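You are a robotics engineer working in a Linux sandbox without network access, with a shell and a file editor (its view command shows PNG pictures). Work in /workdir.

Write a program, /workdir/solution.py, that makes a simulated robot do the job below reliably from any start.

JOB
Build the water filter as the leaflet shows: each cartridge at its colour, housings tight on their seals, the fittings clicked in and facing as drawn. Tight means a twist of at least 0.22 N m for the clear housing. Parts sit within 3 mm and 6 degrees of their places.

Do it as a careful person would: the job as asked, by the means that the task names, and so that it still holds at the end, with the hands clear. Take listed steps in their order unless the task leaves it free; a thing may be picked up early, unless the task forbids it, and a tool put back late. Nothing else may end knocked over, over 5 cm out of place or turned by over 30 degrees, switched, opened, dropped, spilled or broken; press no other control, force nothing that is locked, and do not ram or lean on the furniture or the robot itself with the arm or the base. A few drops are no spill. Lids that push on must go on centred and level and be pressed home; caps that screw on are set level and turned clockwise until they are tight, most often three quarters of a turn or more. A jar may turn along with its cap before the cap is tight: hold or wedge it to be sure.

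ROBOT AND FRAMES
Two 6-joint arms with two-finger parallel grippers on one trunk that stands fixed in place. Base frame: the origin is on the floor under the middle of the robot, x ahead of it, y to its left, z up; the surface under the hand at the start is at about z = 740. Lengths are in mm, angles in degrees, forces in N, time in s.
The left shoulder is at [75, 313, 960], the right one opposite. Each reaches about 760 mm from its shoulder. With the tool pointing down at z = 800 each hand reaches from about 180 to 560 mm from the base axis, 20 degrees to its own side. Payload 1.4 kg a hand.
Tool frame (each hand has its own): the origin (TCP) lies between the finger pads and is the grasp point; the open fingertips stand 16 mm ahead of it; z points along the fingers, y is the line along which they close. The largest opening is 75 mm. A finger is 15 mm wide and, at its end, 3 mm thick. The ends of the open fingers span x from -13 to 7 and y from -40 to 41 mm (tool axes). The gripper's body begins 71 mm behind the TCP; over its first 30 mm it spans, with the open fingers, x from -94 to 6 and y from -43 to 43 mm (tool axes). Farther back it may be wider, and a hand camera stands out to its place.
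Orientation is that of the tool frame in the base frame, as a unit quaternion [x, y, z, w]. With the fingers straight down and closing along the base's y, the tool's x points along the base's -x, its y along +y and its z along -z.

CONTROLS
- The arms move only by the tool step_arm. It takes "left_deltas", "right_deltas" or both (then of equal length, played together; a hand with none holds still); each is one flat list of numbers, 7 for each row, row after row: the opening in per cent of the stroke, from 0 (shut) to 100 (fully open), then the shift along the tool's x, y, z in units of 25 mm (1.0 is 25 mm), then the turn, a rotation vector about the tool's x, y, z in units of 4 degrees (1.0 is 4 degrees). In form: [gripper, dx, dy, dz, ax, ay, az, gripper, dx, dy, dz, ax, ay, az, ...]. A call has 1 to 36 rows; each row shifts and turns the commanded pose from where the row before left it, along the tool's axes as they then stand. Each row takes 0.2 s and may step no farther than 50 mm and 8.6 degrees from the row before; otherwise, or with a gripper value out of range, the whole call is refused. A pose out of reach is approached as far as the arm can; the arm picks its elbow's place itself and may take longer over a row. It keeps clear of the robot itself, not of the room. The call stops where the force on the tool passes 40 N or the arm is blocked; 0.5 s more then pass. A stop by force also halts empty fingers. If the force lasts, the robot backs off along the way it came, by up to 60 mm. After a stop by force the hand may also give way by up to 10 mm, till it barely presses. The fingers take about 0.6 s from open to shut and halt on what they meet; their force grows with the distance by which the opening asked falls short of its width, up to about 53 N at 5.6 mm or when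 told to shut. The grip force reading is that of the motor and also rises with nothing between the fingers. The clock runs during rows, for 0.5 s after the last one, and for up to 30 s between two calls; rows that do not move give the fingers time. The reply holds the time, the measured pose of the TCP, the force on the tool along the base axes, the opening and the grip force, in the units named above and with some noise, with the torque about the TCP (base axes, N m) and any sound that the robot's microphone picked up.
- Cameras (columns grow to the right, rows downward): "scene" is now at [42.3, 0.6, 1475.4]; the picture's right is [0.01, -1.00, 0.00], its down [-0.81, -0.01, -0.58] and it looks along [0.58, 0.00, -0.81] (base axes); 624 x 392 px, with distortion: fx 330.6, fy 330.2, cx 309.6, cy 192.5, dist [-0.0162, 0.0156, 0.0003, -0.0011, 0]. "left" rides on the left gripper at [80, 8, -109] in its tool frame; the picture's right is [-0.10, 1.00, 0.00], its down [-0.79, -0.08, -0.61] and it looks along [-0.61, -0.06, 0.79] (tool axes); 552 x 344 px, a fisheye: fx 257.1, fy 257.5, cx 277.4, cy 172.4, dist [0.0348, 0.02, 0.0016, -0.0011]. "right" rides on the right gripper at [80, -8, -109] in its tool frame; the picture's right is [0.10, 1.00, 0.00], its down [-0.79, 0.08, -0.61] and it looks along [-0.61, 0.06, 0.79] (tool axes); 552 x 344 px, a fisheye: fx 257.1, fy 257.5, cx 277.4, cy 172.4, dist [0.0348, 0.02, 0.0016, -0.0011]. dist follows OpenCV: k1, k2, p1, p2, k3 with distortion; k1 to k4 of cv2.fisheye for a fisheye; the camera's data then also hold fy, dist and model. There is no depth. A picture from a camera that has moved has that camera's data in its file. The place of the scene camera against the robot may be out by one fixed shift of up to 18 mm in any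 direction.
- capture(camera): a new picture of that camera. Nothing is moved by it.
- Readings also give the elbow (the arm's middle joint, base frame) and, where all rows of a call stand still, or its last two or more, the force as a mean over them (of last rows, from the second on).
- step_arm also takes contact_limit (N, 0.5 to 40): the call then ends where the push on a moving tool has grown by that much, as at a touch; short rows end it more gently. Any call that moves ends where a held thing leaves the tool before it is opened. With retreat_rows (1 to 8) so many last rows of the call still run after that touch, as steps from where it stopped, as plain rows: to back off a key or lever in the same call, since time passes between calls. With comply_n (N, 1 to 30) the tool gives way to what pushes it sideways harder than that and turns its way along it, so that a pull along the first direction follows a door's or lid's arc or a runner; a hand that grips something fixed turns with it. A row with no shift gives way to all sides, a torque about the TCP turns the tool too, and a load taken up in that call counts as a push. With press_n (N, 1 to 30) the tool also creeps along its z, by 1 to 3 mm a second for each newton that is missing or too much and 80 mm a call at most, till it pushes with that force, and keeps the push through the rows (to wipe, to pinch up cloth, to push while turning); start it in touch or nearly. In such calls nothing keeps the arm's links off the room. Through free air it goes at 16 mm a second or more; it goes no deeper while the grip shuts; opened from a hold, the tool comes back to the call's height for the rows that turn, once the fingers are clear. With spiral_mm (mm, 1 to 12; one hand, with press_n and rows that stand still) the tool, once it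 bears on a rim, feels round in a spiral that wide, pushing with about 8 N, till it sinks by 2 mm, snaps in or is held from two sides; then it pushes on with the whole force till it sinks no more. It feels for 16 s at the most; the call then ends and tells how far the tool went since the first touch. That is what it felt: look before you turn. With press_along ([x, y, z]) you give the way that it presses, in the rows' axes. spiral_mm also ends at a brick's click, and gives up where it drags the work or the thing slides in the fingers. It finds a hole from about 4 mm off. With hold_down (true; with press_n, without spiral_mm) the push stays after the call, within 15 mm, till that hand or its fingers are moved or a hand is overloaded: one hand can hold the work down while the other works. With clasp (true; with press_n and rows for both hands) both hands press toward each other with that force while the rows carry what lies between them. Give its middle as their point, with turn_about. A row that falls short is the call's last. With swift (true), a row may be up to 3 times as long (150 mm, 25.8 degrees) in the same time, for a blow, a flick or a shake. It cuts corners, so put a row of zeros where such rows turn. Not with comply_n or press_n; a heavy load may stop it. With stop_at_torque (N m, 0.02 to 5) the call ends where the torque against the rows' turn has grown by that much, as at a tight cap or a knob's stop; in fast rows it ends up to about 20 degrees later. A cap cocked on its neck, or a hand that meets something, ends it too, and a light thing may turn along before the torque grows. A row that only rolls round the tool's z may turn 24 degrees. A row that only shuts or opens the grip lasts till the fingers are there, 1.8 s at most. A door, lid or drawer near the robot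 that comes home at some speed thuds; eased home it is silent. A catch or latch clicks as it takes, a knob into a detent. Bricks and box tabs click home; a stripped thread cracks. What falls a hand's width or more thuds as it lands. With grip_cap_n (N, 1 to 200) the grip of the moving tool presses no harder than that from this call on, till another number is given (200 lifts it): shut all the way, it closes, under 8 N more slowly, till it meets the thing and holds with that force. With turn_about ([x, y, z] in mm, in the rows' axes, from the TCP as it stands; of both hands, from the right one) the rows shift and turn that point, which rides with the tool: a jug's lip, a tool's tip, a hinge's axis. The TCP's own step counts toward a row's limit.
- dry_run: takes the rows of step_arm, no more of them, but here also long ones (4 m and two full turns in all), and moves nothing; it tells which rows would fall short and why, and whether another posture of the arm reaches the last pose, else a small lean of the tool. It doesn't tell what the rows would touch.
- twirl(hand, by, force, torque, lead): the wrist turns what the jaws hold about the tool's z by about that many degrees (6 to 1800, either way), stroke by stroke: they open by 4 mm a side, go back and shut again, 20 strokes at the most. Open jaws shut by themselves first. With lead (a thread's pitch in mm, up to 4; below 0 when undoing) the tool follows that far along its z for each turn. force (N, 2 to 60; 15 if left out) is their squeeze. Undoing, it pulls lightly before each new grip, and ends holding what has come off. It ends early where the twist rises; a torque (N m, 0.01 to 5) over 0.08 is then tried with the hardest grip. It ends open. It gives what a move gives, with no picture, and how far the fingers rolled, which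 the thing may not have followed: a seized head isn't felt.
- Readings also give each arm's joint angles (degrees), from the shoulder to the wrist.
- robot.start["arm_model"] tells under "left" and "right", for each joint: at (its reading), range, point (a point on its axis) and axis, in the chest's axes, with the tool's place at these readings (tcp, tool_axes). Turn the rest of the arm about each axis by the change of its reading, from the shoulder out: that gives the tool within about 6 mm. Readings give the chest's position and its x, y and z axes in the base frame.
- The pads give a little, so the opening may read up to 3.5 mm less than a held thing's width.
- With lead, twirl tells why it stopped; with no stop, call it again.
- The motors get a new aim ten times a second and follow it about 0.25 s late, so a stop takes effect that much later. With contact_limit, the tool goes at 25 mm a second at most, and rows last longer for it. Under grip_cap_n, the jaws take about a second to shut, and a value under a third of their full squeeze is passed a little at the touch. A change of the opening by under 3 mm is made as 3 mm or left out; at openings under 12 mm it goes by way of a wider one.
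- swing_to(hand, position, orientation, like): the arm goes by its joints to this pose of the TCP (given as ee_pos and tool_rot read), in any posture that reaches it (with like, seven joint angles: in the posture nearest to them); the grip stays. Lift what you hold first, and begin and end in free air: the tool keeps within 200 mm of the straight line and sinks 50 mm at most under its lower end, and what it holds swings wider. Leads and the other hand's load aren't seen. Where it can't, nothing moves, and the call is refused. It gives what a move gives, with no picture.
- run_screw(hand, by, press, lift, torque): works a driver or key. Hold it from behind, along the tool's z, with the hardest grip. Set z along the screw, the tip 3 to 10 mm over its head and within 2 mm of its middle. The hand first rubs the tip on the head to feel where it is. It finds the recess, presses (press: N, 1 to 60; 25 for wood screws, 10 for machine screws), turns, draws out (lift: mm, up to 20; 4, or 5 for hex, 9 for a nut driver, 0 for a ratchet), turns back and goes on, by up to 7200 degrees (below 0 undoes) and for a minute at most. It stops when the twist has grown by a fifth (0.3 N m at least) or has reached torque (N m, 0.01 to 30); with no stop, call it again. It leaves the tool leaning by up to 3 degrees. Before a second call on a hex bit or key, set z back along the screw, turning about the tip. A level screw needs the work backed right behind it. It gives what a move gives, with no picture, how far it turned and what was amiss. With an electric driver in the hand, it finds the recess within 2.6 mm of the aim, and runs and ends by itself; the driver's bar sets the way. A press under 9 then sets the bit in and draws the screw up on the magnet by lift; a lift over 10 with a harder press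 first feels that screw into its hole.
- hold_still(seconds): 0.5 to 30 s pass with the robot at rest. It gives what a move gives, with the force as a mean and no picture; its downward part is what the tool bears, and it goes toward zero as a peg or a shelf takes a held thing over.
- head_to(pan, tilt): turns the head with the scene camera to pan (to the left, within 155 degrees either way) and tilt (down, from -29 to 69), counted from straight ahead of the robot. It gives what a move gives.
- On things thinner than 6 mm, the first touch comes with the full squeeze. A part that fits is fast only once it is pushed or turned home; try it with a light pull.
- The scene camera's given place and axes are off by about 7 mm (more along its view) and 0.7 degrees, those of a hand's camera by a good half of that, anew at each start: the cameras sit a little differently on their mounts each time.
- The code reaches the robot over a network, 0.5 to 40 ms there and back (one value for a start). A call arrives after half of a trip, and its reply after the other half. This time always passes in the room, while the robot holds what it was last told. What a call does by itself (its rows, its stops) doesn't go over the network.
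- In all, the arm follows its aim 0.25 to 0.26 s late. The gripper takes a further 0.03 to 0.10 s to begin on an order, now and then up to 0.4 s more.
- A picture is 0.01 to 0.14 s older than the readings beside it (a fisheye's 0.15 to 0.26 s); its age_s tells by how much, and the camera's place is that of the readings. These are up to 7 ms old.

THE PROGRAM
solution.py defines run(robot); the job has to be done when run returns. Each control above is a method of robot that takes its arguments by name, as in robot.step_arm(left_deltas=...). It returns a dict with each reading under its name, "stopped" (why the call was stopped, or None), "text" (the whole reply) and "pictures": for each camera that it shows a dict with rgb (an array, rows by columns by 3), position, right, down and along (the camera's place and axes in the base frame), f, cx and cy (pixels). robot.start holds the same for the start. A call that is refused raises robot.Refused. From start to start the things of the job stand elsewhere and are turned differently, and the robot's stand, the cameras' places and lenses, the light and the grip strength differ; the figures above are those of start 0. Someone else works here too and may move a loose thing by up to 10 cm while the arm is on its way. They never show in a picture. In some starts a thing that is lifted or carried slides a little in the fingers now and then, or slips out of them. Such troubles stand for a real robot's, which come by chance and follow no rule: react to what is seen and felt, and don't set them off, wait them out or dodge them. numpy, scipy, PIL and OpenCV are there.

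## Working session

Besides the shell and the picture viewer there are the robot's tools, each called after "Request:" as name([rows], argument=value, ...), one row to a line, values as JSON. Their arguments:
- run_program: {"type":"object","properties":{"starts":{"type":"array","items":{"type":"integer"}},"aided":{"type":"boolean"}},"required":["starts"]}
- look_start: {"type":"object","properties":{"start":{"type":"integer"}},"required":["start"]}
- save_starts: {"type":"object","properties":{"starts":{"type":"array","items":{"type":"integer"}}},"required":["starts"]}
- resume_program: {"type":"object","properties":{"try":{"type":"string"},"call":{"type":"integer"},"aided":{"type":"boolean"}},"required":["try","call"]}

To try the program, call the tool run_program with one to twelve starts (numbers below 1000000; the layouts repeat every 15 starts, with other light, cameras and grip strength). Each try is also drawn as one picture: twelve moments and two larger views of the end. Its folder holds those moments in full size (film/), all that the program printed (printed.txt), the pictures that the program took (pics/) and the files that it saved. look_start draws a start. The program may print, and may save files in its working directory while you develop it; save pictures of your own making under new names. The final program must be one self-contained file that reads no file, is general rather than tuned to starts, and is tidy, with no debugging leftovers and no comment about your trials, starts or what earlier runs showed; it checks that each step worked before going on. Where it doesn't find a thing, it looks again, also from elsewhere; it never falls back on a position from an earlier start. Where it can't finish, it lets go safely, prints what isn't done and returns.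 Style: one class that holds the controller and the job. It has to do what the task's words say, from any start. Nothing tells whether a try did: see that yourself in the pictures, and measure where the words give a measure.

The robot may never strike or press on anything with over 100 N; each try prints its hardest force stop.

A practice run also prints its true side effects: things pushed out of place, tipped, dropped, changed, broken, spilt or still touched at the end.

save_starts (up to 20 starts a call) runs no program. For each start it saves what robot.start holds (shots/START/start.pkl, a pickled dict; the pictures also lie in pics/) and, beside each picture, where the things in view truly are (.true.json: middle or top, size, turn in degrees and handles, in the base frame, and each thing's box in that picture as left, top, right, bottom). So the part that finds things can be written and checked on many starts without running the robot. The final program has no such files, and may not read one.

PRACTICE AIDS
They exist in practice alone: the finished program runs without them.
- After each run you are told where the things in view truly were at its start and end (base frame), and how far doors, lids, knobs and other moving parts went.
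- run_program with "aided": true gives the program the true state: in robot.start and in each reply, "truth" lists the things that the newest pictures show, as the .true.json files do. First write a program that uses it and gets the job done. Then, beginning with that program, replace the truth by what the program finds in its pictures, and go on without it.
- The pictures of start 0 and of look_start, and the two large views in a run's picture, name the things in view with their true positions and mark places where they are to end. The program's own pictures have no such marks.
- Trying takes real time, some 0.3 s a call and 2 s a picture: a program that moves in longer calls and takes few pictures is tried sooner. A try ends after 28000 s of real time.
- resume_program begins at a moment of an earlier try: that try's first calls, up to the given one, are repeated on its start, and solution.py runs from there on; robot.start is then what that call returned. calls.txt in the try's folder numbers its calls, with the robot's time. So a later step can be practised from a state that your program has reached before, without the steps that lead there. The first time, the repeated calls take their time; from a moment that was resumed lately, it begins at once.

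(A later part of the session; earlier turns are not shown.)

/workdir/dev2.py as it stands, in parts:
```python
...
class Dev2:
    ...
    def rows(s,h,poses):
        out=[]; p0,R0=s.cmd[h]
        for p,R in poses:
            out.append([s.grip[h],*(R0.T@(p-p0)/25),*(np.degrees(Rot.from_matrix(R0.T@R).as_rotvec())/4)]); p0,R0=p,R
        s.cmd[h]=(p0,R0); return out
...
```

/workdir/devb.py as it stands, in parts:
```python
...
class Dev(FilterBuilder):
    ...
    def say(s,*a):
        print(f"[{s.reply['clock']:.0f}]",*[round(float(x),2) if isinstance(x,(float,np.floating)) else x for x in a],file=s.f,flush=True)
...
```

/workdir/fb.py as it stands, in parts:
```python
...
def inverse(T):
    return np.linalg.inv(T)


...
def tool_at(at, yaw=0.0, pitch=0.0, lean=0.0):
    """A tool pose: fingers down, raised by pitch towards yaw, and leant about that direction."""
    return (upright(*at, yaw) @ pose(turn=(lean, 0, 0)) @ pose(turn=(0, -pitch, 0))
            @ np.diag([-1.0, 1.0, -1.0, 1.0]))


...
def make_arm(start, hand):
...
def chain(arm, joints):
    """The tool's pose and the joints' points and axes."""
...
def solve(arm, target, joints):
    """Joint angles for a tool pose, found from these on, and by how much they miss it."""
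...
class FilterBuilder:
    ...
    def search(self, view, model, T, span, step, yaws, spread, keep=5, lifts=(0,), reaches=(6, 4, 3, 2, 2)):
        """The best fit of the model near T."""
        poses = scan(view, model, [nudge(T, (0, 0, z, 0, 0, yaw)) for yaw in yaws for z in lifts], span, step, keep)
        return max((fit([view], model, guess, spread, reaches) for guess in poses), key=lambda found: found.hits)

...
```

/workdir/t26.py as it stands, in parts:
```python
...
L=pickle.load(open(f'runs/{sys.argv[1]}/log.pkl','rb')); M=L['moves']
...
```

View /workdir/tmp/w.png

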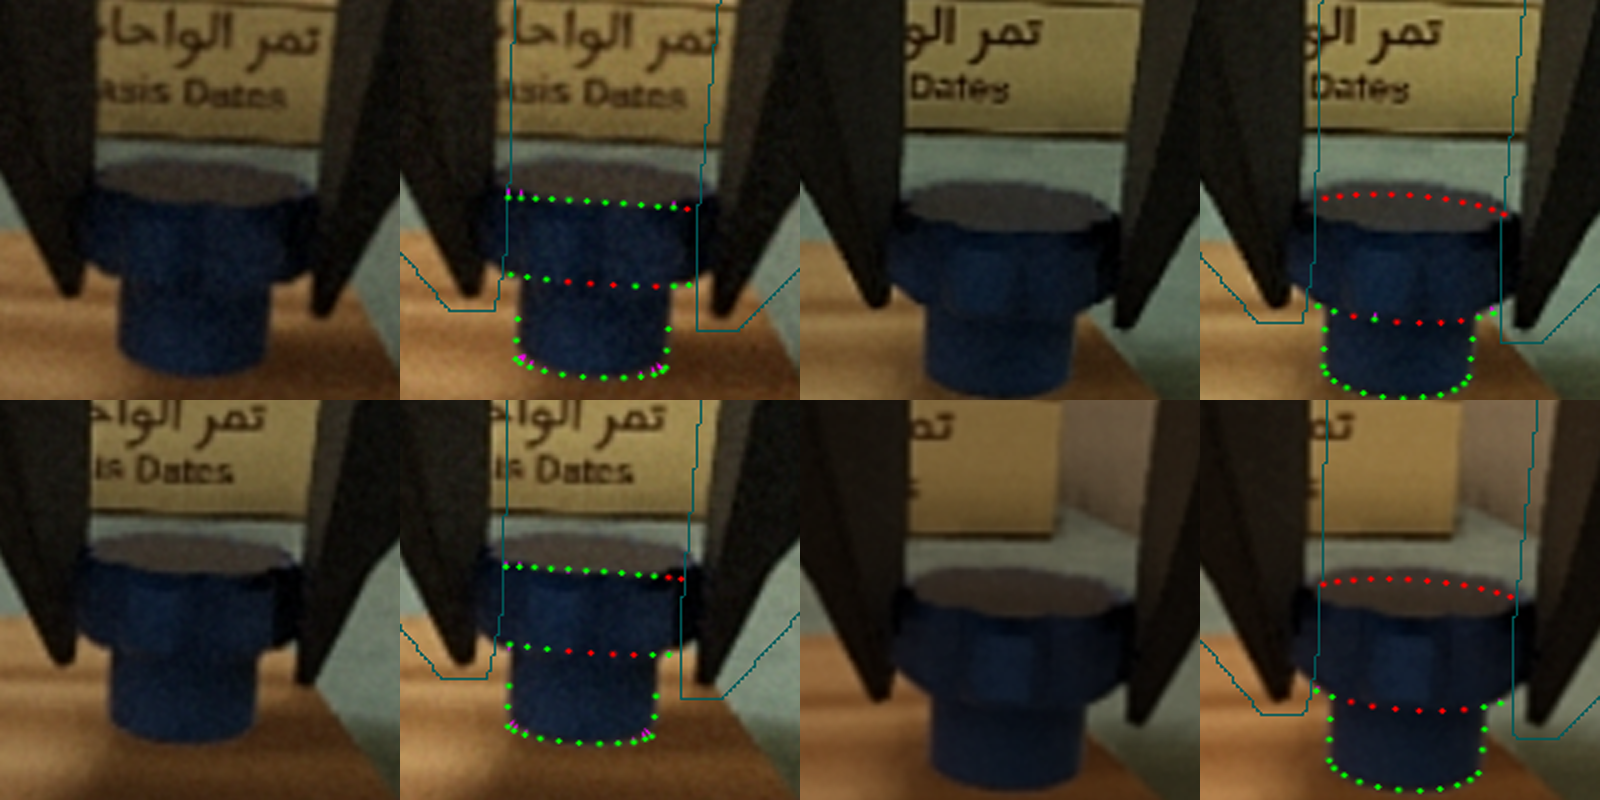

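```bash
cd /workdir && python - <<'E'
import json,glob
T=json.load(open(glob.glob('shots/0/**/*scene*.true.json',recursive=True)[0]))
if isinstance(T,dict): T=T.get('things',T)
for t in T: print(t['name'],t.get('size'),t['centre'])
E
echo; awk '/plan gauge/{f=1} f{print}' runs/042_start5/out.txt | cut -c1-170 | head -24; echo; awk '/plan spout/{f=1} f{print} /FAILED/{if(f) exit}' runs/042_start0/out.txt | cut -c1-170 | head -50
```

```text
filter base [380.0, 110.0, 60.0] [506.0, 53.0, 770.0]
red seal [56.0, 56.0, 4.0] [373.0, 484.0, 762.0]
sediment cartridge [38.0, 36.0, 100.0] [555.0, 396.0, 802.0]
red seal [56.0, 56.0, 4.0] [371.0, 400.0, 762.0]
carbon cartridge [38.0, 36.0, 100.0] [553.0, 312.0, 802.0]
red seal [56.0, 56.0, 4.0] [369.0, 316.0, 762.0]
mineral cartridge [38.0, 36.0, 100.0] [557.0, 480.0, 802.0]
clear housing [55.0, 55.0, 134.0] [531.0, -212.0, 819.0]
clear housing [55.0, 55.0, 134.0] [526.0, -296.0, 819.0]
clear housing [55.0, 55.0, 134.0] [521.0, -380.0, 819.0]
inlet elbow [35.0, 18.0, 44.0] [464.0, 457.0, 776.0]
pressure gauge [40.0, 18.0, 66.0] [462.0, 348.0, 787.0]
swan-neck spout [71.0, 19.0, 148.0] [408.0, -258.0, 827.0]
tap wheel [34.0, 34.0, 25.0] [402.0, -359.0, 764.0]
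housing board [240.0, 220.0, 28.0] [466.0, -293.0, 754.0]
cartridge board [240.0, 270.0, 28.0] [463.0, 398.0, 754.0]

[721] plan gauge namespace(cost=np.float64(12.007261167665161), pitch=40, pick=np.float64(-1.734320013076744), put=np.float64(-17.910185204404044))
[726] landmark left 0.98 71 [-1.73 -0.63  0.44  0.01 -0.08  0.16]
[726] locate gauge 0.88 [-0.38  0.35  1.16 -0.03  0.01  0.34]
[730] gripped 0.58 [ 0.59 -0.22 -1.17  0.04  0.2  -0.27] 38.8 59.1
[734] in hand 0.84 43 [ 1.17 -0.06 -0.28  0.11 -0.48 -0.04] 38.8
[735] SLID gauge [6.4 0.6 7.5] 7 tool [433. 290. 866.] 40.1
[739] slid 0.02 0.71
[739] in hand 0.75 48 [ -1.16  -0.11 -11.52  -0.07   2.25   0.15] 38.4
[739] landmark base 0.58 103 [ 2.54  1.    0.73 -0.24  0.1   0.12]
[741] over (0, 0) 0.31 1.3 [([-162.0, -26.4, 81.0], 6, 0)]
[744]   sink 0 12.5 [ 0.44 -0.33] [-2.4  0.1  7.9] [([-162.0, -26.4, 81.0], 7, 0)]
[745]   sink 2 13.75 [ 0.49 -0.62] [-0.68 -0.26  3.37] [([-162.0, -26.4, 81.0], 7, 0)]
[746]   sink 4 13.83 [ 0.24 -0.26] [ 0.36 -0.65  3.99] [([-162.0, -26.4, 81.0], 7, 0)]
[754] over (1, 0) 0.3 2.91 [([-163.0, -25.3, 82.0], 7, 0)]
[755]   sink 0 13.84 [-0.88  0.27] [-2.7  0.7  3.6] [([-163.0, -25.3, 81.0], 7, 0)]
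[756]   sink 2 14.61 [-1.4   0.05] [ 0.3  -0.57  2.85] [([-163.0, -25.3, 81.0], 7, 0)]
[758]   sink 4 14.47 [-1.6  0.2] [-0.28 -0.7   5.13] [([-163.0, -25.3, 81.0], 7, 0)]
[762] over (-1, 0) 0.34 1.27 [([-162.1, -28.4, 81.0], 6, 0)]
[765]   sink 0 12.5 [ 1.4  -0.32] [-2.6  0.3  7.9] [([-162.0, -26.4, 81.0], 6, 0)]
[766]   sink 2 13.52 [1.4  0.22] [ 0.02 -0.78  3.63] [([-162.0, -26.4, 81.0], 6, 0)]
[768]   sink 4 13.49 [1.09 0.2 ] [ 0.48 -0.47  4.57] [([-162.0, -26.4, 81.0], 6, 0)]
[775] over (0, 1) 0.33 3.44 [([-165.1, -27.3, 83.0], 7, 0)]
[776]   sink 0 13.83 [ 1.01 -0.57] [-2.3  0.   4.3] [([-165.0, -25.3, 81.0], 7, 0)]
[778]   sink 2 14.56 [ 0.62 -1.23] [-0.28 -0.76  3.64] [([-165.0, -25.3, 81.0], 7, 0)]

[524] plan spout namespace(cost=3.0, pitch=35, pick=np.float64(10.985540459656667), put=np.float64(21.352949402717858))
[529] landmark right 0.98 74 [-0.3  -0.36  1.31 -0.14 -0.12  0.09]
[529] locate spout 0.62 [ 2.74  0.62 -1.91  0.56 -0.27  1.04]
[535] gripped 0.33 [ 0.46  0.05 -1.41  0.15  0.06  0.16] 63.8 52.7
[538] in hand 0.65 100 [-0.12  0.3   0.23  0.36 -0.18 -0.1 ] 63.8
[544] in hand 0.65 100 [-0.12 -0.19 -0.04 -0.17  0.15  0.01] 63.8
[544] landmark base 0.77 35 [-0.32  0.46  0.65  0.03 -0.15  0.17]
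[555] over (0, 0) 0.61 2.43 [([185.9, 28.0, 125.0], 0, 0)]
[558]   sink 0 11.23 [2.14 0.15] [-0.2  0.1  5. ] [([185.3, 30.1, 122.0], 2, 0)]
[560]   sink 2 11.89 [ 2.28 -0.38] [1.07 0.3  2.9 ] [([185.3, 30.1, 122.0], 2, 0)]
[561] SLID spout [ 0.4  2.8 -2.3] 2 tool [ 583. -127.  896.] 63.8
[561]   sink 4 11.95 [ 2.2 -1. ] [ 0.4  -0.21  4.82] [([185.3, 30.1, 122.0], 2, 0)]
[572] over (1, 0) 1.25 1.96 [([184.9, 28.2, 124.0], 3, 0)]
[576]   sink 0 11.04 [ 1.55 -0.31] [-0.2  0.7  3.5] [([184.3, 30.3, 122.0], 4, 0)]
[577]   sink 2 11.82 [ 2.07 -0.82] [1.22 0.55 2.84] [([184.3, 30.3, 122.0], 4, 0)]
[578]   sink 4 11.56 [ 1.62 -0.63] [1.14 0.6  4.84] [([184.3, 30.3, 122.0], 4, 0)]
[590] SLID spout [ 1.4 -2.9 -1.4] 5 tool [ 579. -125.  900.] 63.8
[590] over (-1, 0) 1.35 1.88 [([186.0, 23.8, 126.0], 5, 0)]
[595]   sink 0 -2.72 [-2.08 -0.54] [0.3 0.9 3. ] [([186.6, 21.7, 108.0], 5, 0)]
[596] seated -3.38 [-0.01 -0.07  3.42] [([186.6, 21.7, 108.0], 5, 0)]
[597] push 8 [-0.79 -0.25 -1.14 -0.18  0.18  0.07] [0.13 0.55 8.21] [([186.6, 21.7, 108.0], 5, 0)] 
[598] push 12 [-0.94 -1.08 -1.79 -0.22  0.32 -0.01] [ 0.72  1.02 10.23] [([186.6, 21.7, 108.0], 5, 0)] 
[600] SLID spout [-4.1  3.1 -0.6] 5 tool [ 575. -129.  879.] 63.8
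[600] push 16 [-1.47 -2.6  -2.97 -0.44  0.53 -0.08] [ 0.73  0.56 13.83] [([186.6, 21.7, 108.0], 5, 0)] 
[601] push 20 [-1.83 -1.79 -3.45 -0.56  0.56 -0.01] [-1.37 -0.53 16.79] [([186.6, 21.7, 108.0], 5, 0)] 
[602] push 24 [-1.2  -1.12 -3.43 -0.8   0.35  0.06] [-1.38 -0.5  18.98] [([186.8, 22.7, 108.0], 6, -1)] 
[603] SLID spout [ 9.  -1.  -6.6] 18 tool [ 594. -125.  880.] 63.8
[604] FAILED 9 spout stopped in row 3 (right hand): the arm was blocked; the commanded pose is now the measured one
```

```bash
cd /workdir && grep -H "\] slid" -A1 runs/042_start*/out.txt | grep "in hand" | sed 's/runs.042_//; s/.out.txt//' | cut -c1-150; for n in 6 11; do echo == $n; grep -v SLID runs/042_start$n/out.txt | head -22 | cut -c1-200; done
```

```text
start0-[253] in hand 0.91 58 [ 0.63 -0.62 -8.05 -0.79 -1.12  0.01] 35.9
start0-[694] in hand 0.52 38 [-2.74  0.31 -2.51  1.52 10.89  0.08] 32.6
start1-[126] in hand 0.54 70 [ 0.39 -0.75 -6.79  0.84  1.1   0.01] 54.5
start1-[446] in hand 0.57 96 [-1.63  1.45  2.27 -1.58 -2.25  0.02] 51.1
start1-[685] in hand 0.48 36 [-2.45 -1.14 -1.08 -3.89  9.84  0.06] 32.4
start10-[451] in hand 0.59 77 [-1.66  2.41  1.76  2.19  1.76 -0.  ] 51.2
start10-[507] in hand 0.53 64 [-1.   -0.23 -0.77 -0.19  0.29  0.  ] 50.6
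start10-[515] in hand 0.38 98 [ 5.24  3.1   2.29  2.28 -3.89 -0.02] 50.6
start10-[614] in hand 0.46 43 [ 3.13 -0.15 -1.13  0.27 -3.9   0.01] 33.8
start10-[665] in hand 0.52 37 [-2.41  0.5  -2.21  2.57 10.59  0.08] 32.2
start2-[172] in hand 0.6 73 [ 0.68 -0.3  -7.55 -0.61 -0.96 -0.  ] 54.5
start2-[262] in hand 0.9 59 [ 2.66 -2.06 -8.95 -1.67 -2.1   0.01] 35.8
start5-[258] in hand 0.96 42 [-0.59  0.07  0.66  0.08  0.51 -0.01] 36.0
start5-[739] in hand 0.75 48 [ -1.16  -0.11 -11.52  -0.07   2.25   0.15] 38.4
start6-[250] in hand 0.95 42 [ 0.22 -0.13 -0.12 -0.08 -0.18 -0.  ] 36.3
start6-[480] in hand 0.56 80 [-2.64  0.95  2.12  0.78  2.26 -0.03] 50.3
start8-[435] in hand 0.61 95 [-0.34  0.31  2.6  -2.69 -2.01  0.04] 51.1
start8-[650] in hand 0.53 36 [-2.48  0.52 -2.43  2.56  8.73  0.02] 32.2
start9-[160] in hand 0.57 70 [ 1.09 -0.84 -6.41  0.59  0.99  0.01] 54.4
start9-[244] in hand 0.78 63 [ -2.78   0.61 -19.74   0.78   0.04  -0.03] 35.9
start9-[253] in hand 0.94 62 [ 1.89 -1.9  -6.2  -1.7  -1.84  0.01] 35.5
== 6
[84] stock ['seal', 'seal', 'seal', 'white cartridge', 'black cartridge', 'orange cartridge', 'housing', 'housing', 'housing', 'spout', 'elbow', 'gauge', 'wheel']
[84] CHECKPOINT s0 calls 81
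[96] landmark left 0.88 99 [-0.85  1.07  0.55  0.28  0.05  0.16]
[96] locate seal 0.9 [-0.75  1.18 -0.05 -0.01 -0.02  0.  ]
[96] plan seal namespace(cost=np.float64(2.1700067739585616), pitch=40, pick=np.float64(-10.396262965276676), put=np.float64(-39.79751103228239))
[103] landmark left 0.91 74 [ 0.64  1.11  1.45  0.2  -0.23  0.04]
[103] locate seal 0.73 [ 0.23 -0.12 -0.62  0.05  0.38  0.  ]
[120] gripped 74.15 [-74.78  14.52  76.55  -0.17  -0.84   0.04] 0.0 0.0
[125] FAILED 0 seal the seal is not in the hand
[133] now [('red seal', [336.0, 416.0, 762.0], 0, -89.0), ('red seal', [336.0, 332.0, 762.0], 0, -89.0), ('red seal', [337.0, 248.0, 762.0], 0, -89.0)]
[133] CHECKPOINT s1 calls 115
[138] landmark left 0.83 76 [-0.92  0.16  0.34  0.02  0.03 -0.37]
[138] locate seal 0.9 [-0.61  0.53  0.17  0.01 -0.05 -0.  ]
[138] plan seal namespace(cost=0.0, pitch=30, pick=np.float64(6.356223472035551), put=np.float64(-33.133155260382004))
[144] landmark left 0.84 72 [-0.65  0.61  0.83 -0.04 -0.23  0.09]
[144] locate seal 0.72 [-0.07  0.17  0.37  0.15  0.42  0.  ]
[151] gripped 0.63 [ 0.35  0.17 -1.05  0.01  0.25  0.1 ] 26.9 7.4
[164] in hand 0.64 68 [ 1.43 -0.93 -1.23 -0.07  0.1   0.  ] 55.0
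[164] landmark base 0.61 181 [-0.23 -0.01  0.11  0.02  0.03  0.09]
[166] over [  0.21   0.32  17.1   -0.1    0.52 -40.87] [([-2.0, -0.9, 51.0], 0, -42)]
[174] landmark base 0.75 257 [ 0.58  0.53 -0.01  0.06 -0.03  0.2 ]
[174] seal lies 0.64 52 [-0.06 -0.2  -0.    0.21 -1.13 -0.  ]
== 11
[82] stock ['seal', 'seal', 'seal', 'white cartridge', 'black cartridge', 'orange cartridge', 'housing', 'housing', 'housing', 'spout', 'elbow', 'gauge', 'wheel']
[82] CHECKPOINT s0 calls 81
[94] landmark left 0.88 97 [-0.52 -0.05 -0.14  0.29  0.19  0.04]
[94] locate seal 0.91 [-1.3   0.2  -0.04 -0.01 -0.01  0.  ]
[94] plan seal namespace(cost=np.float64(2.1668873972160525), pitch=40, pick=np.float64(-5.120124261994714), put=np.float64(-41.91311782823655))
[101] landmark left 0.86 87 [-0.98  0.67  1.49 -0.2  -0.12  0.06]
[101] locate seal 0.71 [ 0.26 -0.06 -0.49  0.03  0.69  0.  ]
[125] gripped 211.31 [-207.45   43.74  483.69    2.95  -70.96   23.47] 0.0 11.0
[128] FAILED 0 seal the seal is not in the hand
[134] FAILED too the left arm has no clear way to [ 320.  430. 1000.]
[134] CRASHED n run
    try: d.build()
         ~~~~~~~^^
  File "/workdir/fb.py", line 1267, in build
    self.steps(0)
    ~~~~~~~~~~^^^
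  File "/workdir/devb.py", line 114, in _steps
    s.move(arm,s.highest(arm,s.tool(arm),1000)); s.park(arm); s.overview()
                                                 ~~~~~~^^^^^
  File "/workdir/fb.py", line 794, in park
    self.travel(arm, tool_at((320, 430 * arm.side, 1000), 20 * arm.side, 30))
    ~~~~~~~~~~~^^^^^^^^^^^^^^^^^^^^^^^^^^^^^^^^^^^^^^^^^^^^^^^^^^^^^^^^^^^^^^
```

```bash
cd /workdir && cat t26.py; cat > t41.py <<'E'
from dbg import *
import sys
n=sys.argv[1]; L=pickle.load(open(f'runs/{n}/log.pkl','rb'))
tag=sys.argv[2]; a=int(sys.argv[3]); b=int(sys.argv[4])
M=[m for m in L['moves'] if m['tag']==tag]
for i,m in list(enumerate(M))[a:b]:
    arm=make_arm(L['start'],m['hand'])
    print(i,m['hand'][0],len(m['aims']),m['rest'],'aim',m['a1'].round(1),'j',m['j1'].round(1),'lag',(m['a1']-m['j1']).round(1),chain(arm,m['j1'])[0][:3,3].round(),m['F'])
E
python t41.py 042_start6 step0 0 24; python t41.py 042_start11 step0 0 24; cat runs/042_start6/calls.txt | sed -n '88,100p' | cut -c1-200
```

```text
import sys
from dbg import *
L=pickle.load(open(f'runs/{sys.argv[1]}/log.pkl','rb')); M=L['moves']
arms={h:make_arm(L['start'],h) for h in('left','right')}
a,b=int(sys.argv[2]),int(sys.argv[3]) if len(sys.argv)>3 else None
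for i,m in list(enumerate(M))[a:b]:
    arm=arms[m['hand']]
    print(i,m['hand'][0],len(m['aims']),m['rest'],'j',m['j1'].round(1),'dj',(m['j1']-m['j0']).round(2),'lag',(m['a1']-m['j1']).round(2),'dp',gap(chain(arm,m['j0'])[0],chain(arm,m['j1'])[0])[:3].round(1),m['F'])
0 l 9 0 aim [10.  10.1 92.6 80.5 90.8  1.2] j [ 9.7  9.8 92.9 80.1 91.1  0.4] lag [ 0.3  0.3 -0.2  0.4 -0.3  0.8] [318. 259. 987.] [-1.5, 0.5, -0.4]
1 l 3 0 aim [ 10.4  10.1 102.4  70.1  91.2   1.4] j [ 10.1   9.8 101.7  70.8  91.1   1. ] lag [ 0.3  0.3  0.7 -0.6  0.1  0.4] [318. 257. 948.] [1.1, -0.2, 1.3]
2 l 0 1 aim [ 10.4  10.1 102.4  70.1  91.2   1.4] j [ 10.1   9.8 101.7  70.8  91.2   1. ] lag [ 0.2  0.3  0.7 -0.6 -0.   0.4] [318. 257. 948.] [-0.3, -0.5, 1.1]
3 l 9 0 aim [ 11.1 -31.9 141.1  32.3  91.9   2.5] j [ 10.7 -31.4 140.4  33.   91.3   2.2] lag [ 0.4 -0.5  0.7 -0.7  0.6  0.3] [303. 256. 946.] [1.2, 0.8, 0.3]
4 l 7 0 aim [ 11.4 -11.8 164.4  -9.7  92.    2.7] j [ 11.  -17.9 161.6  -1.   91.4   2.3] lag [ 0.4  6.1  2.9 -8.7  0.6  0.4] [299. 256. 832.] [0.1, -0.3, 1.3]
5 l 0 1 aim [ 11.4 -11.8 164.4  -9.7  92.    2.7] j [ 11.1 -17.9 161.6  -1.1  91.5   2.3] lag [ 0.3  6.1  2.8 -8.6  0.5  0.4] [299. 256. 832.] [0.7, 0.4, 0.0]
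6 l 6 0 aim [ 11.    8.4 161.4 -27.7  91.6   2.4] j [ 10.9 -14.4 161.   -2.7  91.4   2.3] lag [  0.1  22.9   0.4 -25.    0.2   0.1] [302. 256. 824.] [-0.9, -0.2, 1.2]
7 l 14 0 aim [ 10.6  13.1 160.3 -31.4  91.9   2.4] j [ 10.6 -13.2 159.6  -3.   91.5   2.4] lag [ -0.1  26.3   0.8 -28.4   0.4   0. ] [309. 256. 827.] [0.1, -1.4, 1.2]
8 l 1 1 aim [ 10.9  35.7 164.9 -59.7  91.9   2.2] j [ 10.6 -13.2 159.6  -3.   91.5   2.4] lag [  0.3  48.9   5.3 -56.6   0.4  -0.2] [309. 256. 827.] [-0.3, 0.6, 0.4]
9 l 1 1 aim [ 11.1  58.3 169.5 -88.   92.    2.2] j [ 10.6 -13.2 159.6  -3.   91.5   2.4] lag [  0.4  71.5   9.9 -84.9   0.5  -0.3] [309. 256. 827.] [0.4, 0.0, 1.2]
10 l 1 1 aim [  11.2   80.9  174.1 -116.3   92.     2.1] j [ 10.6 -13.2 159.6  -3.   91.5   2.4] lag [   0.6   94.1   14.5 -113.2    0.5   -0.3] [309. 256. 827.] [0.2, -0.7, 0.5]
11 l 1 1 aim [  11.3  103.5  178.7 -144.6   92.1    2.1] j [ 10.8 -26.7 163.5   4.5  91.5   2.3] lag [   0.5  130.2   15.2 -149.1    0.6   -0.2] [285. 260. 844.] [1.2, -0.3, 0.2]
12 l 1 1 aim [  11.7  140.5  183.2 -184.9   92.2    2.6] j [ 10.6 -38.8 163.8  17.8  91.5   2.2] lag [   1.   179.3   19.4 -202.7    0.7    0.4] [257. 266. 857.] [0.4, 0.5, -1.5]
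13 l 1 1 aim [  11.9  185.9  192.3 -239.7   92.2    2.8] j [ 10.5 -38.8 163.3  18.2  91.4   2.2] lag [   1.4  224.7   29.  -257.9    0.8    0.6] [258. 266. 859.] [-1.7, 0.4, -1.3]
14 l 1 1 aim [  12.3  230.4  201.9 -294.2   92.5    3.1] j [ 10.8 -26.8 164.3   5.   91.5   2.2] lag [   1.5  257.2   37.5 -299.2    1.     0.9] [278. 261. 838.] [-0.3, 0.7, 0.6]
15 l 1 1 aim [  12.6  268.8  205.4 -336.3   92.5    3.3] j [ 10.8 -28.1 166.6   4.6  91.5   2.2] lag [   1.8  296.9   38.8 -340.9    1.1    1.1] [269. 263. 831.] [0.7, -1.0, 0.3]
16 l 1 1 aim [  12.9  311.6  206.9 -381.3   92.6    3.5] j [ 10.8 -36.1 167.   10.3  91.5   2.2] lag [   2.1  347.7   39.9 -391.6    1.1    1.3] [262. 264. 843.] [0.8, 1.2, 0.1]
17 l 1 1 aim [  13.3  361.4  211.2 -434.1   92.8    3.7] j [ 10.6 -36.6 167.   11.   91.4   2.2] lag [   2.7  398.    44.2 -445.1    1.4    1.5] [261. 265. 844.] [0.1, -0.5, -0.4]
18 l 0 2 aim [  13.3  361.4  211.2 -434.1   92.8    3.7] j [ 10.5 -37.  167.2  11.4  91.4   2.2] lag [   2.8  398.4   44.  -445.5    1.4    1.5] [259. 266. 843.] [0.5, -0.3, -0.6]
19 l 1 0 aim [ 10.5 -37.  167.2  11.4  91.4   2.2] j [ 10.6  -4.5 132.1  17.6  91.6   2.5] lag [ -0.1 -32.5  35.   -6.2  -0.2  -0.3] [386. 242. 899.] [-2.5, 0.6, 0.4]
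20 l 8 0 aim [ 10.5  -7.8 126.2  26.1  91.5   2.4] j [10.4 23.6 77.7 46.4 91.6  2.4] lag [  0.1 -31.5  48.5 -20.3  -0.1   0. ] [522. 218. 986.] [-2.3, 0.6, -1.1]
21 l 0 1 aim [ 10.5  -7.8 126.2  26.1  91.5   2.4] j [10.4 23.6 77.7 46.4 91.6  2.5] lag [  0.1 -31.5  48.5 -20.3  -0.1  -0.1] [522. 218. 986.] [-1.2, 0.0, -0.9]
0 l 8 0 aim [ 3.5  3.7 99.2 74.9 89.1  1.5] j [ 3.2  3.1 99.9 74.7 89.   1.3] lag [ 0.3  0.6 -0.7  0.2  0.1  0.2] [312. 282. 985.] [-1.4, -0.2, -0.9]
1 l 3 0 aim [  3.8   4.2 109.2  64.6  89.7   1.7] j [  3.6   3.6 108.9  65.   89.2   1.5] lag [ 0.3  0.5  0.2 -0.3  0.5  0.2] [312. 281. 943.] [-0.1, 0.1, 1.9]
2 l 0 1 aim [  3.8   4.2 109.2  64.6  89.7   1.7] j [  3.6   3.6 108.9  65.   89.2   1.5] lag [ 0.3  0.5  0.2 -0.3  0.5  0.2] [311. 281. 943.] [-0.4, 0.4, -0.2]
3 l 9 0 aim [  4.7 -40.3 144.9  31.8  89.8   2.7] j [  4.5 -39.9 144.5  32.4  89.4   2.4] lag [ 0.2 -0.4  0.4 -0.6  0.4  0.3] [294. 278. 953.] [1.6, 0.3, 0.6]
4 l 7 0 aim [  4.9 -22.1 169.8  -9.8  90.    2.9] j [  4.4 -28.5 165.8   0.5  89.3   2.5] lag [  0.5   6.4   3.9 -10.3   0.6   0.4] [292. 278. 845.] [-0.5, 0.4, 1.1]
5 l 0 1 aim [  4.9 -22.1 169.8  -9.8  90.    2.9] j [  4.4 -28.5 165.9   0.5  89.3   2.5] lag [  0.5   6.4   3.9 -10.3   0.6   0.4] [292. 278. 845.] [-1.0, 0.0, 1.8]
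6 l 6 0 aim [  4.6   1.4 168.9 -32.5  89.7   2.4] j [  4.5 -24.9 165.3  -1.8  89.4   2.5] lag [  0.1  26.3   3.5 -30.7   0.2  -0.1] [296. 278. 839.] [-0.6, -0.5, 0.4]
7 l 14 0 aim [  4.5   7.1 167.5 -37.4  89.4   2.5] j [  4.5 -23.5 164.   -1.5  89.4   2.5] lag [ -0.   30.6   3.6 -35.9  -0.   -0. ] [300. 277. 841.] [-0.3, -1.2, 0.7]
8 l 1 1 aim [  4.3  30.5 175.1 -70.1  89.4   2.5] j [  4.5 -23.5 164.   -1.5  89.4   2.5] lag [ -0.2  54.   11.1 -68.6  -0.   -0. ] [300. 277. 841.] [-0.4, 0.3, 0.5]
9 l 1 1 aim [   4.3   53.9  182.6 -102.8   89.4    2.5] j [  4.5 -23.5 164.   -1.5  89.4   2.5] lag [  -0.2   77.4   18.7 -101.3   -0.    -0. ] [300. 277. 841.] [-0.5, 0.6, 0.6]
10 l 1 1 aim [   4.3   77.3  190.2 -135.5   89.4    2.5] j [  4.1 -37.3 164.6   9.1  89.1   2.3] lag [   0.2  114.6   25.6 -144.6    0.3    0.2] [284. 280. 865.] [0.8, -0.4, 0.3]
11 l 1 1 aim [   4.4  109.9  201.  -178.1   89.6    2.5] j [  4.2 -38.  157.2  18.4  89.1   2.4] lag [   0.2  147.9   43.8 -196.5    0.5    0.2] [289. 279. 894.] [0.4, -0.7, -0.9]
12 l 1 1 aim [   4.3  133.   220.6 -221.3   89.8    2.2] j [  4.2 -16.6 139.8  14.4  89.4   2. ] lag [   0.1  149.6   80.8 -235.7    0.3    0.2] [371. 274. 922.] [-1.5, -0.6, -0.5]
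13 l 1 1 aim [   4.2   58.2  255.6 -257.7   89.6    2.5] j [  4.  -27.   94.5  -5.5  89.1   2.9] lag [   0.2   85.2  161.1 -252.2    0.5   -0.4] [ 395.  272. 1419.] [-0.5, 0.2, -1.0]
14 l 1 1 aim [  3.7 -98.8 375.8  20.9  88.4   2. ] j [  2.6 -87.2 138.9 -25.   88.9   3.3] lag [  1.1 -11.6 236.8  45.9  -0.6  -1.3] [ 119.  292. 1367.] [0.1, 1.8, -0.3]
15 l 1 1 aim [   4.9 -186.5  418.5  176.6   86.6    0.2] j [  2.2 -87.2 138.9 -25.   88.9   3.6] lag [  2.7 -99.3 279.5 201.6  -2.3  -3.4] [ 119.  292. 1367.] [0.3, 0.9, 0.1]
16 l 1 1 aim [   6.7 -274.3  461.2  332.3   84.3   -2.3] j [ 10.7 -58.2 104.1  23.9  90.5   1. ] lag [  -4.  -216.1  357.1  308.4   -6.2   -3.3] [ 228.  269. 1354.] [-0.1, -0.4, -1.9]
17 l 1 1 aim [-493.8 -320.7  550.2  359.3 -388.7  149.7] j [-16.6 -87.2 114.2  40.2  93.2   7. ] lag [-477.2 -233.5  435.9  319.1 -481.9  142.7] [ 109.  319. 1271.] [0.5, -0.1, 1.3]
18 l 0 2 aim [-493.8 -320.7  550.2  359.3 -388.7  149.7] j [-16.8 -87.4 114.4  40.2  93.4   6.8] lag [-477.  -233.3  435.8  319.1 -482.1  142.9] [ 109.  320. 1270.] [0.1, 0.3, 0.4]
19 l 1 0 aim [-16.8 -87.4 114.4  40.2  93.4   6.8] j [ -6.5 -87.4 113.9  40.2 101.    7. ] lag [-10.3   0.    0.5  -0.   -7.6  -0.2] [ 104.  332. 1272.] [0.3, -1.3, -0.8]
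20 l 8 0 aim [ -6.4 -79.8 105.9  41.4 101.1   7. ] j [  5.1 -81.5 105.3  40.5 109.7   6.5] lag [-11.5   1.8   0.7   0.9  -8.6   0.5] [  95.  348. 1309.] [-0.4, -0.7, -2.2]
21 l 0 1 aim [ -6.4 -79.8 105.9  41.4 101.1   7. ] j [  5.1 -81.6 105.3  40.5 109.6   6.5] lag [-11.5   1.8   0.7   0.9  -8.5   0.5] [  95.  348. 1309.] [1.2, 0.2, -0.6]
88 100.4 s step_arm
89 102.3 s step_arm
90 103.0 s step_arm
91 103.0 s capture
92 104.3 s step_arm
93 107.7 s step_arm
94 108.4 s step_arm
95 109.1 s step_arm
96 109.8 s step_arm
97 110.8 s step_arm
98 111.5 s step_arm
99 112.2 s step_arm
100 113.2 s step_arm
```

```bash
cd /workdir && cat > t42.py <<'E'
import re,glob,sys,numpy as np,collections
np.set_printoptions(suppress=True,linewidth=200,precision=2)
D=collections.defaultdict(list)
for f in sorted(glob.glob(f'runs/{sys.argv[1]}_start*/out.txt')):
    cur=None;k=0
    for l in open(f):
        m=re.match(r'\[\d+\] plan (\w+)',l)
        if m: cur=m[1] if m[1] not in('white','black','orange') else m[1]+'c'; k=0
        m=re.match(r'\[\d+\] (landmark \w+|locate [a-z ]+?|in hand|stands|seal lies) ([\d.]+) (\d+ )?\[(.*?)\]',l)
        if m:
            key=m[1]
            if key in('in hand','stands'): key+=' '+cur
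            if key=='landmark base': key+=' '+cur
            D[key].append([float(m[2]),int(m[3] or 0),*map(float,m[4].split())])
        if 'NO LANDMARK' in l: D['nolm '+cur].append([0]*8)
for k in sorted(D):
    a=np.array(D[k]); print(f'{k:26s}',len(a),'share',np.percentile(a[:,0],[0,10,50]),'n',np.percentile(a[:,1],[0,50]),'mean',a[:,2:].mean(0).round(1),'sd',a[:,2:].std(0).round(1))
E
python t42.py 042
```

```text
in hand blackc             20 share [0.84 0.85 0.88] n [55. 56.] mean [-0.1  0.1 -0.   0.  -0.2 -0. ] sd [0.4 0.3 0.2 0.2 0.1 0. ]
in hand elbow              20 share [0.41 0.46 0.51] n [36. 41.] mean [ 0.8 -0.1 -0.5 -0.1 -0.4  0.1] sd [0.8 0.2 0.4 0.2 0.8 0.1]
in hand gauge              20 share [0.68 0.75 0.84] n [39. 42.] mean [ 0.7  0.1 -0.6  0.1 -0.5  0.1] sd [0.6 0.3 2.5 0.3 0.7 0.1]
in hand housing            60 share [0.28 0.44 0.55] n [64. 77.] mean [-0.5  0.3  0.4  0.  -0.1  0. ] sd [1.1 0.7 0.7 0.6 0.9 0. ]
in hand orangec            20 share [0.78 0.85 0.91] n [42. 55.] mean [ 0.3 -0.3 -2.2 -0.2 -0.4 -0. ] sd [1.1 0.7 5.  0.6 0.6 0. ]
in hand seal               30 share [0.51 0.53 0.61] n [67. 68.] mean [ 0.9 -0.6 -2.   0.2  0.2  0. ] sd [0.5 0.3 1.7 0.3 0.4 0. ]
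in hand spout              20 share [0.47 0.47 0.57] n [ 99. 100.] mean [ 1.1  0.3 -0.1  0.3 -0.1 -0.1] sd [1.8 0.9 0.6 0.4 0.5 0.2]
in hand wheel              18 share [0.35 0.42 0.46] n [36. 37.] mean [-0.5  0.1 -0.9  0.1  2.3  0. ] sd [1.1 0.3 0.9 1.3 4.2 0. ]
in hand whitec             20 share [0.7  0.76 0.82] n [54. 55.] mean [-0.1  0.  -0.   0.   0.   0. ] sd [0.2 0.1 0.1 0.1 0.1 0. ]
landmark base blackc       20 share [0.68 0.7  0.75] n [151.  198.5] mean [ 0.7 -0.3  0.1 -0.1 -0.1 -0.1] sd [0.6 0.8 0.2 0.1 0.1 0.1]
landmark base elbow        20 share [0.64 0.68 0.7 ] n [64. 92.] mean [ 1.   0.1  0.1  0.1 -0.   0.1] sd [0.5 0.8 0.2 0.1 0.1 0.1]
landmark base gauge        19 share [0.58 0.7  0.75] n [103. 123.] mean [ 1.3 -0.1  0.5 -0.1  0.   0.1] sd [0.6 0.7 0.3 0.1 0.1 0.1]
landmark base housing      60 share [0.   0.   0.72] n [ 0. 72.] mean [ 0.   0.6  0.4  0.1 -0.1  0.1] sd [0.7 0.9 0.5 0.1 0.1 0.1]
landmark base orangec      20 share [0.61 0.66 0.72] n [ 65.  117.5] mean [ 0.4 -0.5 -0.2 -0.1 -0.1 -0.2] sd [0.5 0.8 0.5 0.1 0.1 0.2]
landmark base seal         65 share [0.44 0.56 0.68] n [151. 249.] mean [ 0.4  0.3  0.2  0.  -0.1  0. ] sd [0.6 0.7 0.3 0.1 0.1 0.1]
landmark base spout        19 share [0.69 0.71 0.76] n [35. 66.] mean [-0.1  0.5  0.4  0.  -0.1  0.2] sd [0.8 1.1 0.4 0.1 0.1 0.1]
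landmark base wheel        18 share [0.47 0.5  0.6 ] n [154. 171.] mean [ 0.2  0.1  1.6  0.1 -0.2  0.2] sd [0.9 0.9 0.3 0.1 0.1 0.1]
landmark base whitec       20 share [0.71 0.71 0.76] n [255.  304.5] mean [ 0.9 -0.6  0.4 -0.  -0.2 -0.1] sd [0.6 0.8 0.2 0.1 0.1 0.2]
landmark left              168 share [0.76 0.87 0.94] n [26.  70.5] mean [-1.2  0.   0.3  0.   0.   0.1] sd [0.8 0.6 0.8 0.1 0.2 0.1]
landmark right             100 share [0.62 0.87 0.94] n [15. 44.] mean [-1.6 -0.8  0.6 -0.1  0.1  0. ] sd [0.9 0.8 0.9 0.1 0.2 0.1]
locate black cartridge     20 share [0.9  0.92 0.95] n [0. 0.] mean [-1.4 -0.   0.2 -0.1 -0.   0. ] sd [1.8 0.3 1.4 0.1 0.2 0. ]
locate elbow               20 share [0.61 0.64 0.7 ] n [0. 0.] mean [-0.5 -0.2  0.  -0.  -0.   0.3] sd [0.8 0.3 0.4 0.1 0.  1.4]
locate gauge               20 share [0.81 0.83 0.85] n [0. 0.] mean [-1.  -0.3  0.2 -0.   0.   0.1] sd [1.  0.6 0.6 0.  0.2 0.3]
locate housing             60 share [0.51 0.55 0.59] n [0. 0.] mean [-0.6  0.1 -0.2  0.   0.2  0. ] sd [0.6 0.6 0.9 0.1 0.3 0. ]
locate orange cartridge    20 share [0.84 0.89 0.93] n [0. 0.] mean [-0.7 -0.5  0.1 -0.  -0.   0. ] sd [0.9 0.4 0.6 0.1 0.1 0. ]
locate seal                68 share [0.62 0.65 0.82] n [0. 0.] mean [-0.8 -0.1  0.1 -0.   0.2  0. ] sd [0.9 0.5 0.5 0.1 0.3 0. ]
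locate spout               20 share [0.41 0.48 0.52] n [0. 0.] mean [-1.2 -0.5 -0.7  0.   0.2  1.8] sd [1.4 0.8 0.6 0.3 0.2 1.7]
locate wheel               20 share [0.61 0.62 0.67] n [0. 0.] mean [-0.7  0.1  0.3 -0.   0.   0. ] sd [0.5 0.3 0.8 0.  0.  0. ]
locate white cartridge     20 share [0.72 0.74 0.81] n [0. 0.] mean [-0.6 -0.3 -0.1 -0.  -0.1  0. ] sd [0.4 0.6 0.8 0.2 0.1 0. ]
nolm housing               10 share [0. 0. 0.] n [0. 0.] mean [0. 0. 0. 0. 0. 0.] sd [0. 0. 0. 0. 0. 0.]
seal lies                  35 share [0.31 0.6  0.69] n [50. 51.] mean [ 0.2 -0.4  1.8  1.9 -0.2 -2.6] sd [ 0.9  0.8  3.9  5.5  0.7 30.3]
stands blackc              10 share [0.74 0.84 0.88] n [75. 76.] mean [-2.   1.4  0.3  0.4  0.6  0. ] sd [0.6 0.5 0.2 0.3 0.3 0. ]
stands elbow               10 share [0.44 0.44 0.56] n [55.  65.5] mean [ 0.2 -0.2  0.2 -0.1 -0.2  0.9] sd [0.3 0.1 0.3 0.2 0.1 0.9]
stands gauge               9 share [0.83 0.84 0.88] n [65. 65.] mean [ 0.1 -0.2  0.3 -0.  -0.6  0.4] sd [0.2 0.2 0.2 0.2 0.1 0.2]
stands housing             30 share [0.38 0.44 0.51] n [ 83. 136.] mean [-0.2 -0.4  1.4  0.  -0.   0. ] sd [0.7 0.9 0.7 0.4 0.6 0. ]
stands orangec             10 share [0.72 0.75 0.85] n [75. 76.] mean [-1.   1.  -0.   0.5  0.4  0. ] sd [0.9 0.8 0.2 0.3 0.3 0. ]
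stands spout               9 share [0.4  0.48 0.54] n [117. 118.] mean [ 1.  -0.2 -1.8 -0.1 -0.3  1.3] sd [0.9 0.5 1.4 0.2 0.5 1.2]
stands wheel               9 share [0.44 0.45 0.6 ] n [56. 58.] mean [-0.4 -0.2 -0.3 -0.  -0.5  0. ] sd [0.3 0.2 0.5 0.3 0.2 0. ]
stands whitec              10 share [0.57 0.59 0.63] n [73. 76.] mean [-1.4  0.5  0.   0.3  0.5  0. ] sd [1.4 0.7 0.3 0.3 0.5 0. ]
```

```bash
cd /workdir && cat > solution.py <<'E'
import sys; sys.path.insert(0,'/workdir')
from devb import *
def run(robot):
    d=Dev(robot); arm=d.arms['left']; out=[]
    try:
        here=chain(arm,arm.joints)[0]; first=True
        for az in (-15,):
          for pitch in (20,30,40,50):
            for z in (768,830,900):
              for turn in (0,35):
                T=lambda r: tool_at((*(arm.points[0][:2]+r*np.array([np.cos(np.radians(az)),np.sin(np.radians(az))])),z),az+turn,pitch)
                rs=np.arange(340,165,-5); last=here; rows=[]
                for P in [T(r) for r in rs][:35]:
                    st=gap(np.eye(4),inverse(last)@P); rows.append([100,*st[:3]/25,*st[3:]/4]); last=P
                r=robot.dry_run(left_deltas=np.ravel(rows).tolist())
                if first: d.say(list(r.keys()),r['text'][:1500]); first=False
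                out.append((az,pitch,z,turn,rs,r))
        pickle.dump(out,open('dry.pkl','wb'))
    except Exception: d.say('CRASHED',traceback.format_exc()[-700:])
E
```

```text
(no output)
```

Request:
run_program(starts=[6], aided=true)

```text
start 6: the program ran to its end; ended at 0 s after 24 calls; force stops 0; side effects: none; picture: runs/043_start6/film.png
truly, at the start (base frame, mm): filter base middle [513.0, 3.0, 770.0], turned -88.0 degrees; red seal middle [336.0, 416.0, 762.0], turned -89.0 degrees; sediment cartridge middle [520.0, 334.0, 802.0], turned -89.0 degrees; red seal middle [336.0, 332.0, 762.0], turned -89.0 degrees; carbon cartridge middle [521.0, 250.0, 802.0], turned -89.0 degrees; red seal middle [337.0, 248.0, 762.0], turned -89.0 degrees; mineral cartridge middle [520.0, 418.0, 802.0], turned -89.0 degrees; clear housing middle [518.0, -253.0, 819.0], turned -92.0 degrees; clear housing middle [515.0, -337.0, 819.0], turned -92.0 degrees; clear housing middle [512.0, -421.0, 819.0], turned -92.0 degrees; inlet elbow middle [428.0, 392.0, 776.0], turned -89.0 degrees; pressure gauge middle [429.0, 283.0, 787.0], turned -89.0 degrees; swan-neck spout middle [396.0, -301.0, 827.0], turned -92.0 degrees; tap wheel middle [393.0, -402.0, 764.0], turned -92.0 degrees; cartridge board middle [428.0, 333.0, 754.0], turned -89.0 degrees; housing board middle [455.0, -335.0, 754.0], turned -92.0 degrees
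truly, at the end (base frame, mm): filter base middle [513.0, 3.0, 770.0], turned -88.0 degrees; red seal middle [336.0, 416.0, 762.0], turned -89.0 degrees; sediment cartridge middle [520.0, 334.0, 802.0], turned -89.0 degrees; red seal middle [336.0, 332.0, 762.0], turned -89.0 degrees; carbon cartridge middle [521.0, 250.0, 802.0], turned -89.0 degrees; red seal middle [337.0, 248.0, 762.0], turned -89.0 degrees; mineral cartridge middle [520.0, 418.0, 802.0], turned -89.0 degrees; clear housing middle [518.0, -253.0, 819.0], turned -92.0 degrees; clear housing middle [515.0, -337.0, 819.0], turned -92.0 degrees; clear housing middle [512.0, -421.0, 819.0], turned -92.0 degrees; inlet elbow middle [428.0, 392.0, 776.0], turned -89.0 degrees; pressure gauge middle [429.0, 283.0, 787.0], turned -89.0 degrees; swan-neck spout middle [396.0, -301.0, 827.0], turned -92.0 degrees; tap wheel middle [393.0, -402.0, 764.0], turned -92.0 degrees; cartridge board middle [428.0, 333.0, 754.0], turned -89.0 degrees; housing board middle [455.0, -335.0, 754.0], turned -92.0 degrees
```

```bash
cd /workdir && cat runs/043_start6/out.txt | cut -c1-900; python - <<'E'
import pickle
o=pickle.load(open('runs/043_start6/dry.pkl','rb'))
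for az,p,z,t,rs,r in o[:24:5]: print(p,z,t,{k:v for k,v in r.items() if k not in('pictures',)} if len(str(r))<700 else r['text'][:700])
E
```

```text
[0] ['stopped', 'text', 'left hand would fall short', 'truth', 'pictures'] left hand would fall short: row 21, 22, 23, 24, 25, 26, 27, 28, 29, 30, 31, 32, 33, 34, 35 (row 21: the arm would meet the robot's body; short by 5.0 mm and 0.0 degrees; no clear posture reaches the last pose from here; it does with the tool turned by [4.0, 14.0, 0.0] degrees about the base axes)
20 768 0 left hand would fall short: row 21, 22, 23, 24, 25, 26, 27, 28, 29, 30, 31, 32, 33, 34, 35 (row 21: the arm would meet the robot's body; short by 5.0 mm and 0.0 degrees; no clear posture reaches the last pose from here; it does with the tool turned by [4.0, 14.0, 0.0] degrees about the base axes)
20 900 35 every row is in reach
30 900 0 left hand would fall short: row 26, 27, 28, 29, 30, 31, 32, 33, 34, 35 (row 26: the arm would meet the robot's body; short by 4.0 mm and 0.0 degrees; no clear posture reaches the last pose from here; it does with the tool turned by [-25.0, 7.0, -15.0] degrees about the base axes)
40 830 35 left hand would fall short: row 18, 19, 20, 21, 22, 23, 24, 25, 26, 27, 28, 29, 30, 31, 32, 33, 34, 35 (row 18: the arm would meet the robot's body; short by 4.0 mm and 0.0 degrees; no clear posture reaches the last pose from here; it does with the tool turned by [-5.0, 14.0, 0.0] degrees about the base axes)
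50 830 0 left hand would fall short: row 17, 18, 19, 20, 21, 22, 23, 24, 25, 26, 27, 28, 29, 30, 31, 32, 33, 34, 35 (row 17: the arm would meet the robot's body; short by 7.0 mm and 0.0 degrees; no clear posture reaches the last pose from here)
```

```bash
cd /workdir && cat > t43.py <<'E'
from dbg import *
import re
o=pickle.load(open('runs/043_start6/dry.pkl','rb')); st=pickle.load(open('shots/6/start.pkl','rb')); arm=make_arm(st,'left')
print(arm.points.round(),arm.zero)
for az,p,z,t,rs,r in o:
    m=re.search(r'row (\d+): (.*?); short by ([\d.]+)',r['text'])
    k=int(m[1])-1 if m else 34; rr=rs[k]+(float(m[3]) if m else 0)
    T=tool_at((*(arm.points[0][:2]+rr*np.array([np.cos(np.radians(az)),np.sin(np.radians(az))])),z),az+t,p)
    j,miss=solve(arm,T,np.array([0,0,130,0,90,0.])); _,P,A=chain(arm,j)
    print(p,z,t,rr,m[2][:40] if m else None,j.round(),'J4',(P[3]-arm.points[0]).round(),'J5',(P[4]-arm.points[0]).round(), 'J6',(P[5]-arm.points[0]).round())
E
python t43.py
```

```text
[[  60.  300.  919.]
 [  76.  312.  960.]
 [  96.  325. 1223.]
 [ 305.  466. 1209.]
 [ 338.  488. 1135.]
 [ 305.  466. 1100.]] [-34.08   5.15 101.71  73.04  90.36 -33.75]
20 768 0 245.0 the arm would meet the robot's body [ 15.  10. 151.  -1.  90.  -0.] J4 [197. -53.  90.] J5 [257. -69.  34.] J6 [233. -62. -13.]
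20 768 35 246.0 the arm would meet the robot's body [ 17.  11. 148.   4. 102.  35.] J4 [203. -63.  91.] J5 [259. -80.  31.] J6 [234. -65. -13.]
20 830 0 188.0 the arm would meet the robot's body [ 15. -18. 156.  23.  90.  -0.] J4 [142. -38. 152.] J5 [202. -54.  96.] J6 [178. -48.  49.]
20 830 35 170 None [ 18. -22. 157.  28. 102.  36.] J4 [130. -43. 153.] J5 [186. -61.  93.] J6 [161. -45.  49.]
20 900 0 200.0 the arm would meet the robot's body [ 15. -24. 141.  42.  90.  -0.] J4 [154. -41. 222.] J5 [214. -57. 166.] J6 [190. -51. 119.]
20 900 35 170 None [ 18. -30. 144.  50. 102.  36.] J4 [130. -43. 223.] J5 [186. -61. 163.] J6 [161. -45. 119.]
30 768 0 257.0 the arm would meet the robot's body [ 15.   8. 158. -16.  90.  -0.] J4 [169. -45.  79.] J5 [238. -64.  35.] J6 [222. -59. -16.]
30 768 35 258.0 the arm would meet the robot's body [ 22.  10. 153.  -7. 109.  38.] J4 [180. -71.  83.] J5 [241. -95.  31.] J6 [223. -76. -16.]
30 830 0 192.0 the arm would meet the robot's body [ 15. -28. 164.  15.  90.  -0.] J4 [106. -28. 141.] J5 [175. -47.  97.] J6 [159. -43.  46.]
30 830 35 181.0 the arm would meet the robot's body [ 25. -26. 162.  22. 111.  41.] J4 [107. -50. 146.] J5 [166. -78.  92.] J6 [149. -56.  46.]
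30 900 0 219.0 the arm would meet the robot's body [ 15. -29. 147.  32.  90.  -0.] J4 [132. -35. 211.] J5 [201. -54. 167.] J6 [185. -50. 116.]
30 900 35 170 None [ 26. -38. 149.  47. 111.  42.] J4 [ 97. -47. 216.] J5 [155. -75. 162.] J6 [138. -53. 116.]
40 768 0 264.0 the arm would meet the robot's body [ 15.  10. 166. -36.  90.  -0.] J4 [138. -37.  61.] J5 [214. -57.  30.] J6 [206. -55. -22.]
40 768 35 265.0 the arm would meet the robot's body [ 27.  11. 159. -20. 118.  39.] J4 [154. -77.  69.] J5 [ 218. -109.   24.] J6 [209. -86. -22.]
40 830 0 263.0 the arm would meet the robot's body [ 15. -13. 161.  -8.  90.  -0.] J4 [137. -37. 123.] J5 [213. -57.  92.] J6 [205. -55.  40.]
40 830 35 259.0 the arm would meet the robot's body [ 27.  -8. 155.   4. 118.  39.] J4 [149. -75. 131.] J5 [ 212. -107.   86.] J6 [203. -84.  40.]
40 900 0 222.0 the arm would meet the robot's body [ 15. -39. 155.  24.  90.  -0.] J4 [ 98. -26. 193.] J5 [173. -46. 162.] J6 [166. -44. 110.]
40 900 35 170 None [ 36. -44. 154.  45. 122.  48.] J4 [ 70. -50. 204.] J5 [124. -90. 154.] J6 [117. -61. 110.]
50 768 0 259.0 joint 3 at its end (1 is at the shoulder [ 15.  20. 175. -65.  90.  -0.] J4 [101. -27.  37.] J5 [181. -48.  20.] J6 [183. -49. -33.]
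50 768 35 266.0 the arm would meet the robot's body [ 32.  16. 165. -37. 127.  40.] J4 [127. -79.  49.] J5 [ 191. -120.   13.] J6 [189. -93. -33.]
50 830 0 267.0 the arm would meet the robot's body [ 15. -14. 170. -25.  90.  -0.] J4 [107. -29.  99.] J5 [187. -50.  82.] J6 [188. -50.  29.]
50 830 35 269.0 the arm would meet the robot's body [ 32.  -7. 160. -10. 127.  39.] J4 [129. -80. 111.] J5 [ 194. -120.   75.] J6 [192. -94.  29.]
50 900 0 214.0 the arm would meet the robot's body [ 15. -54. 164.  20.  90.  -0.] J4 [ 56. -15. 169.] J5 [135. -36. 152.] J6 [137. -37.  99.]
50 900 35 170 None [ 48. -48. 158.  45. 135.  57.] J4 [ 50. -55. 189.] J5 [  95. -104.  138.] J6 [ 96. -69.  99.]
```

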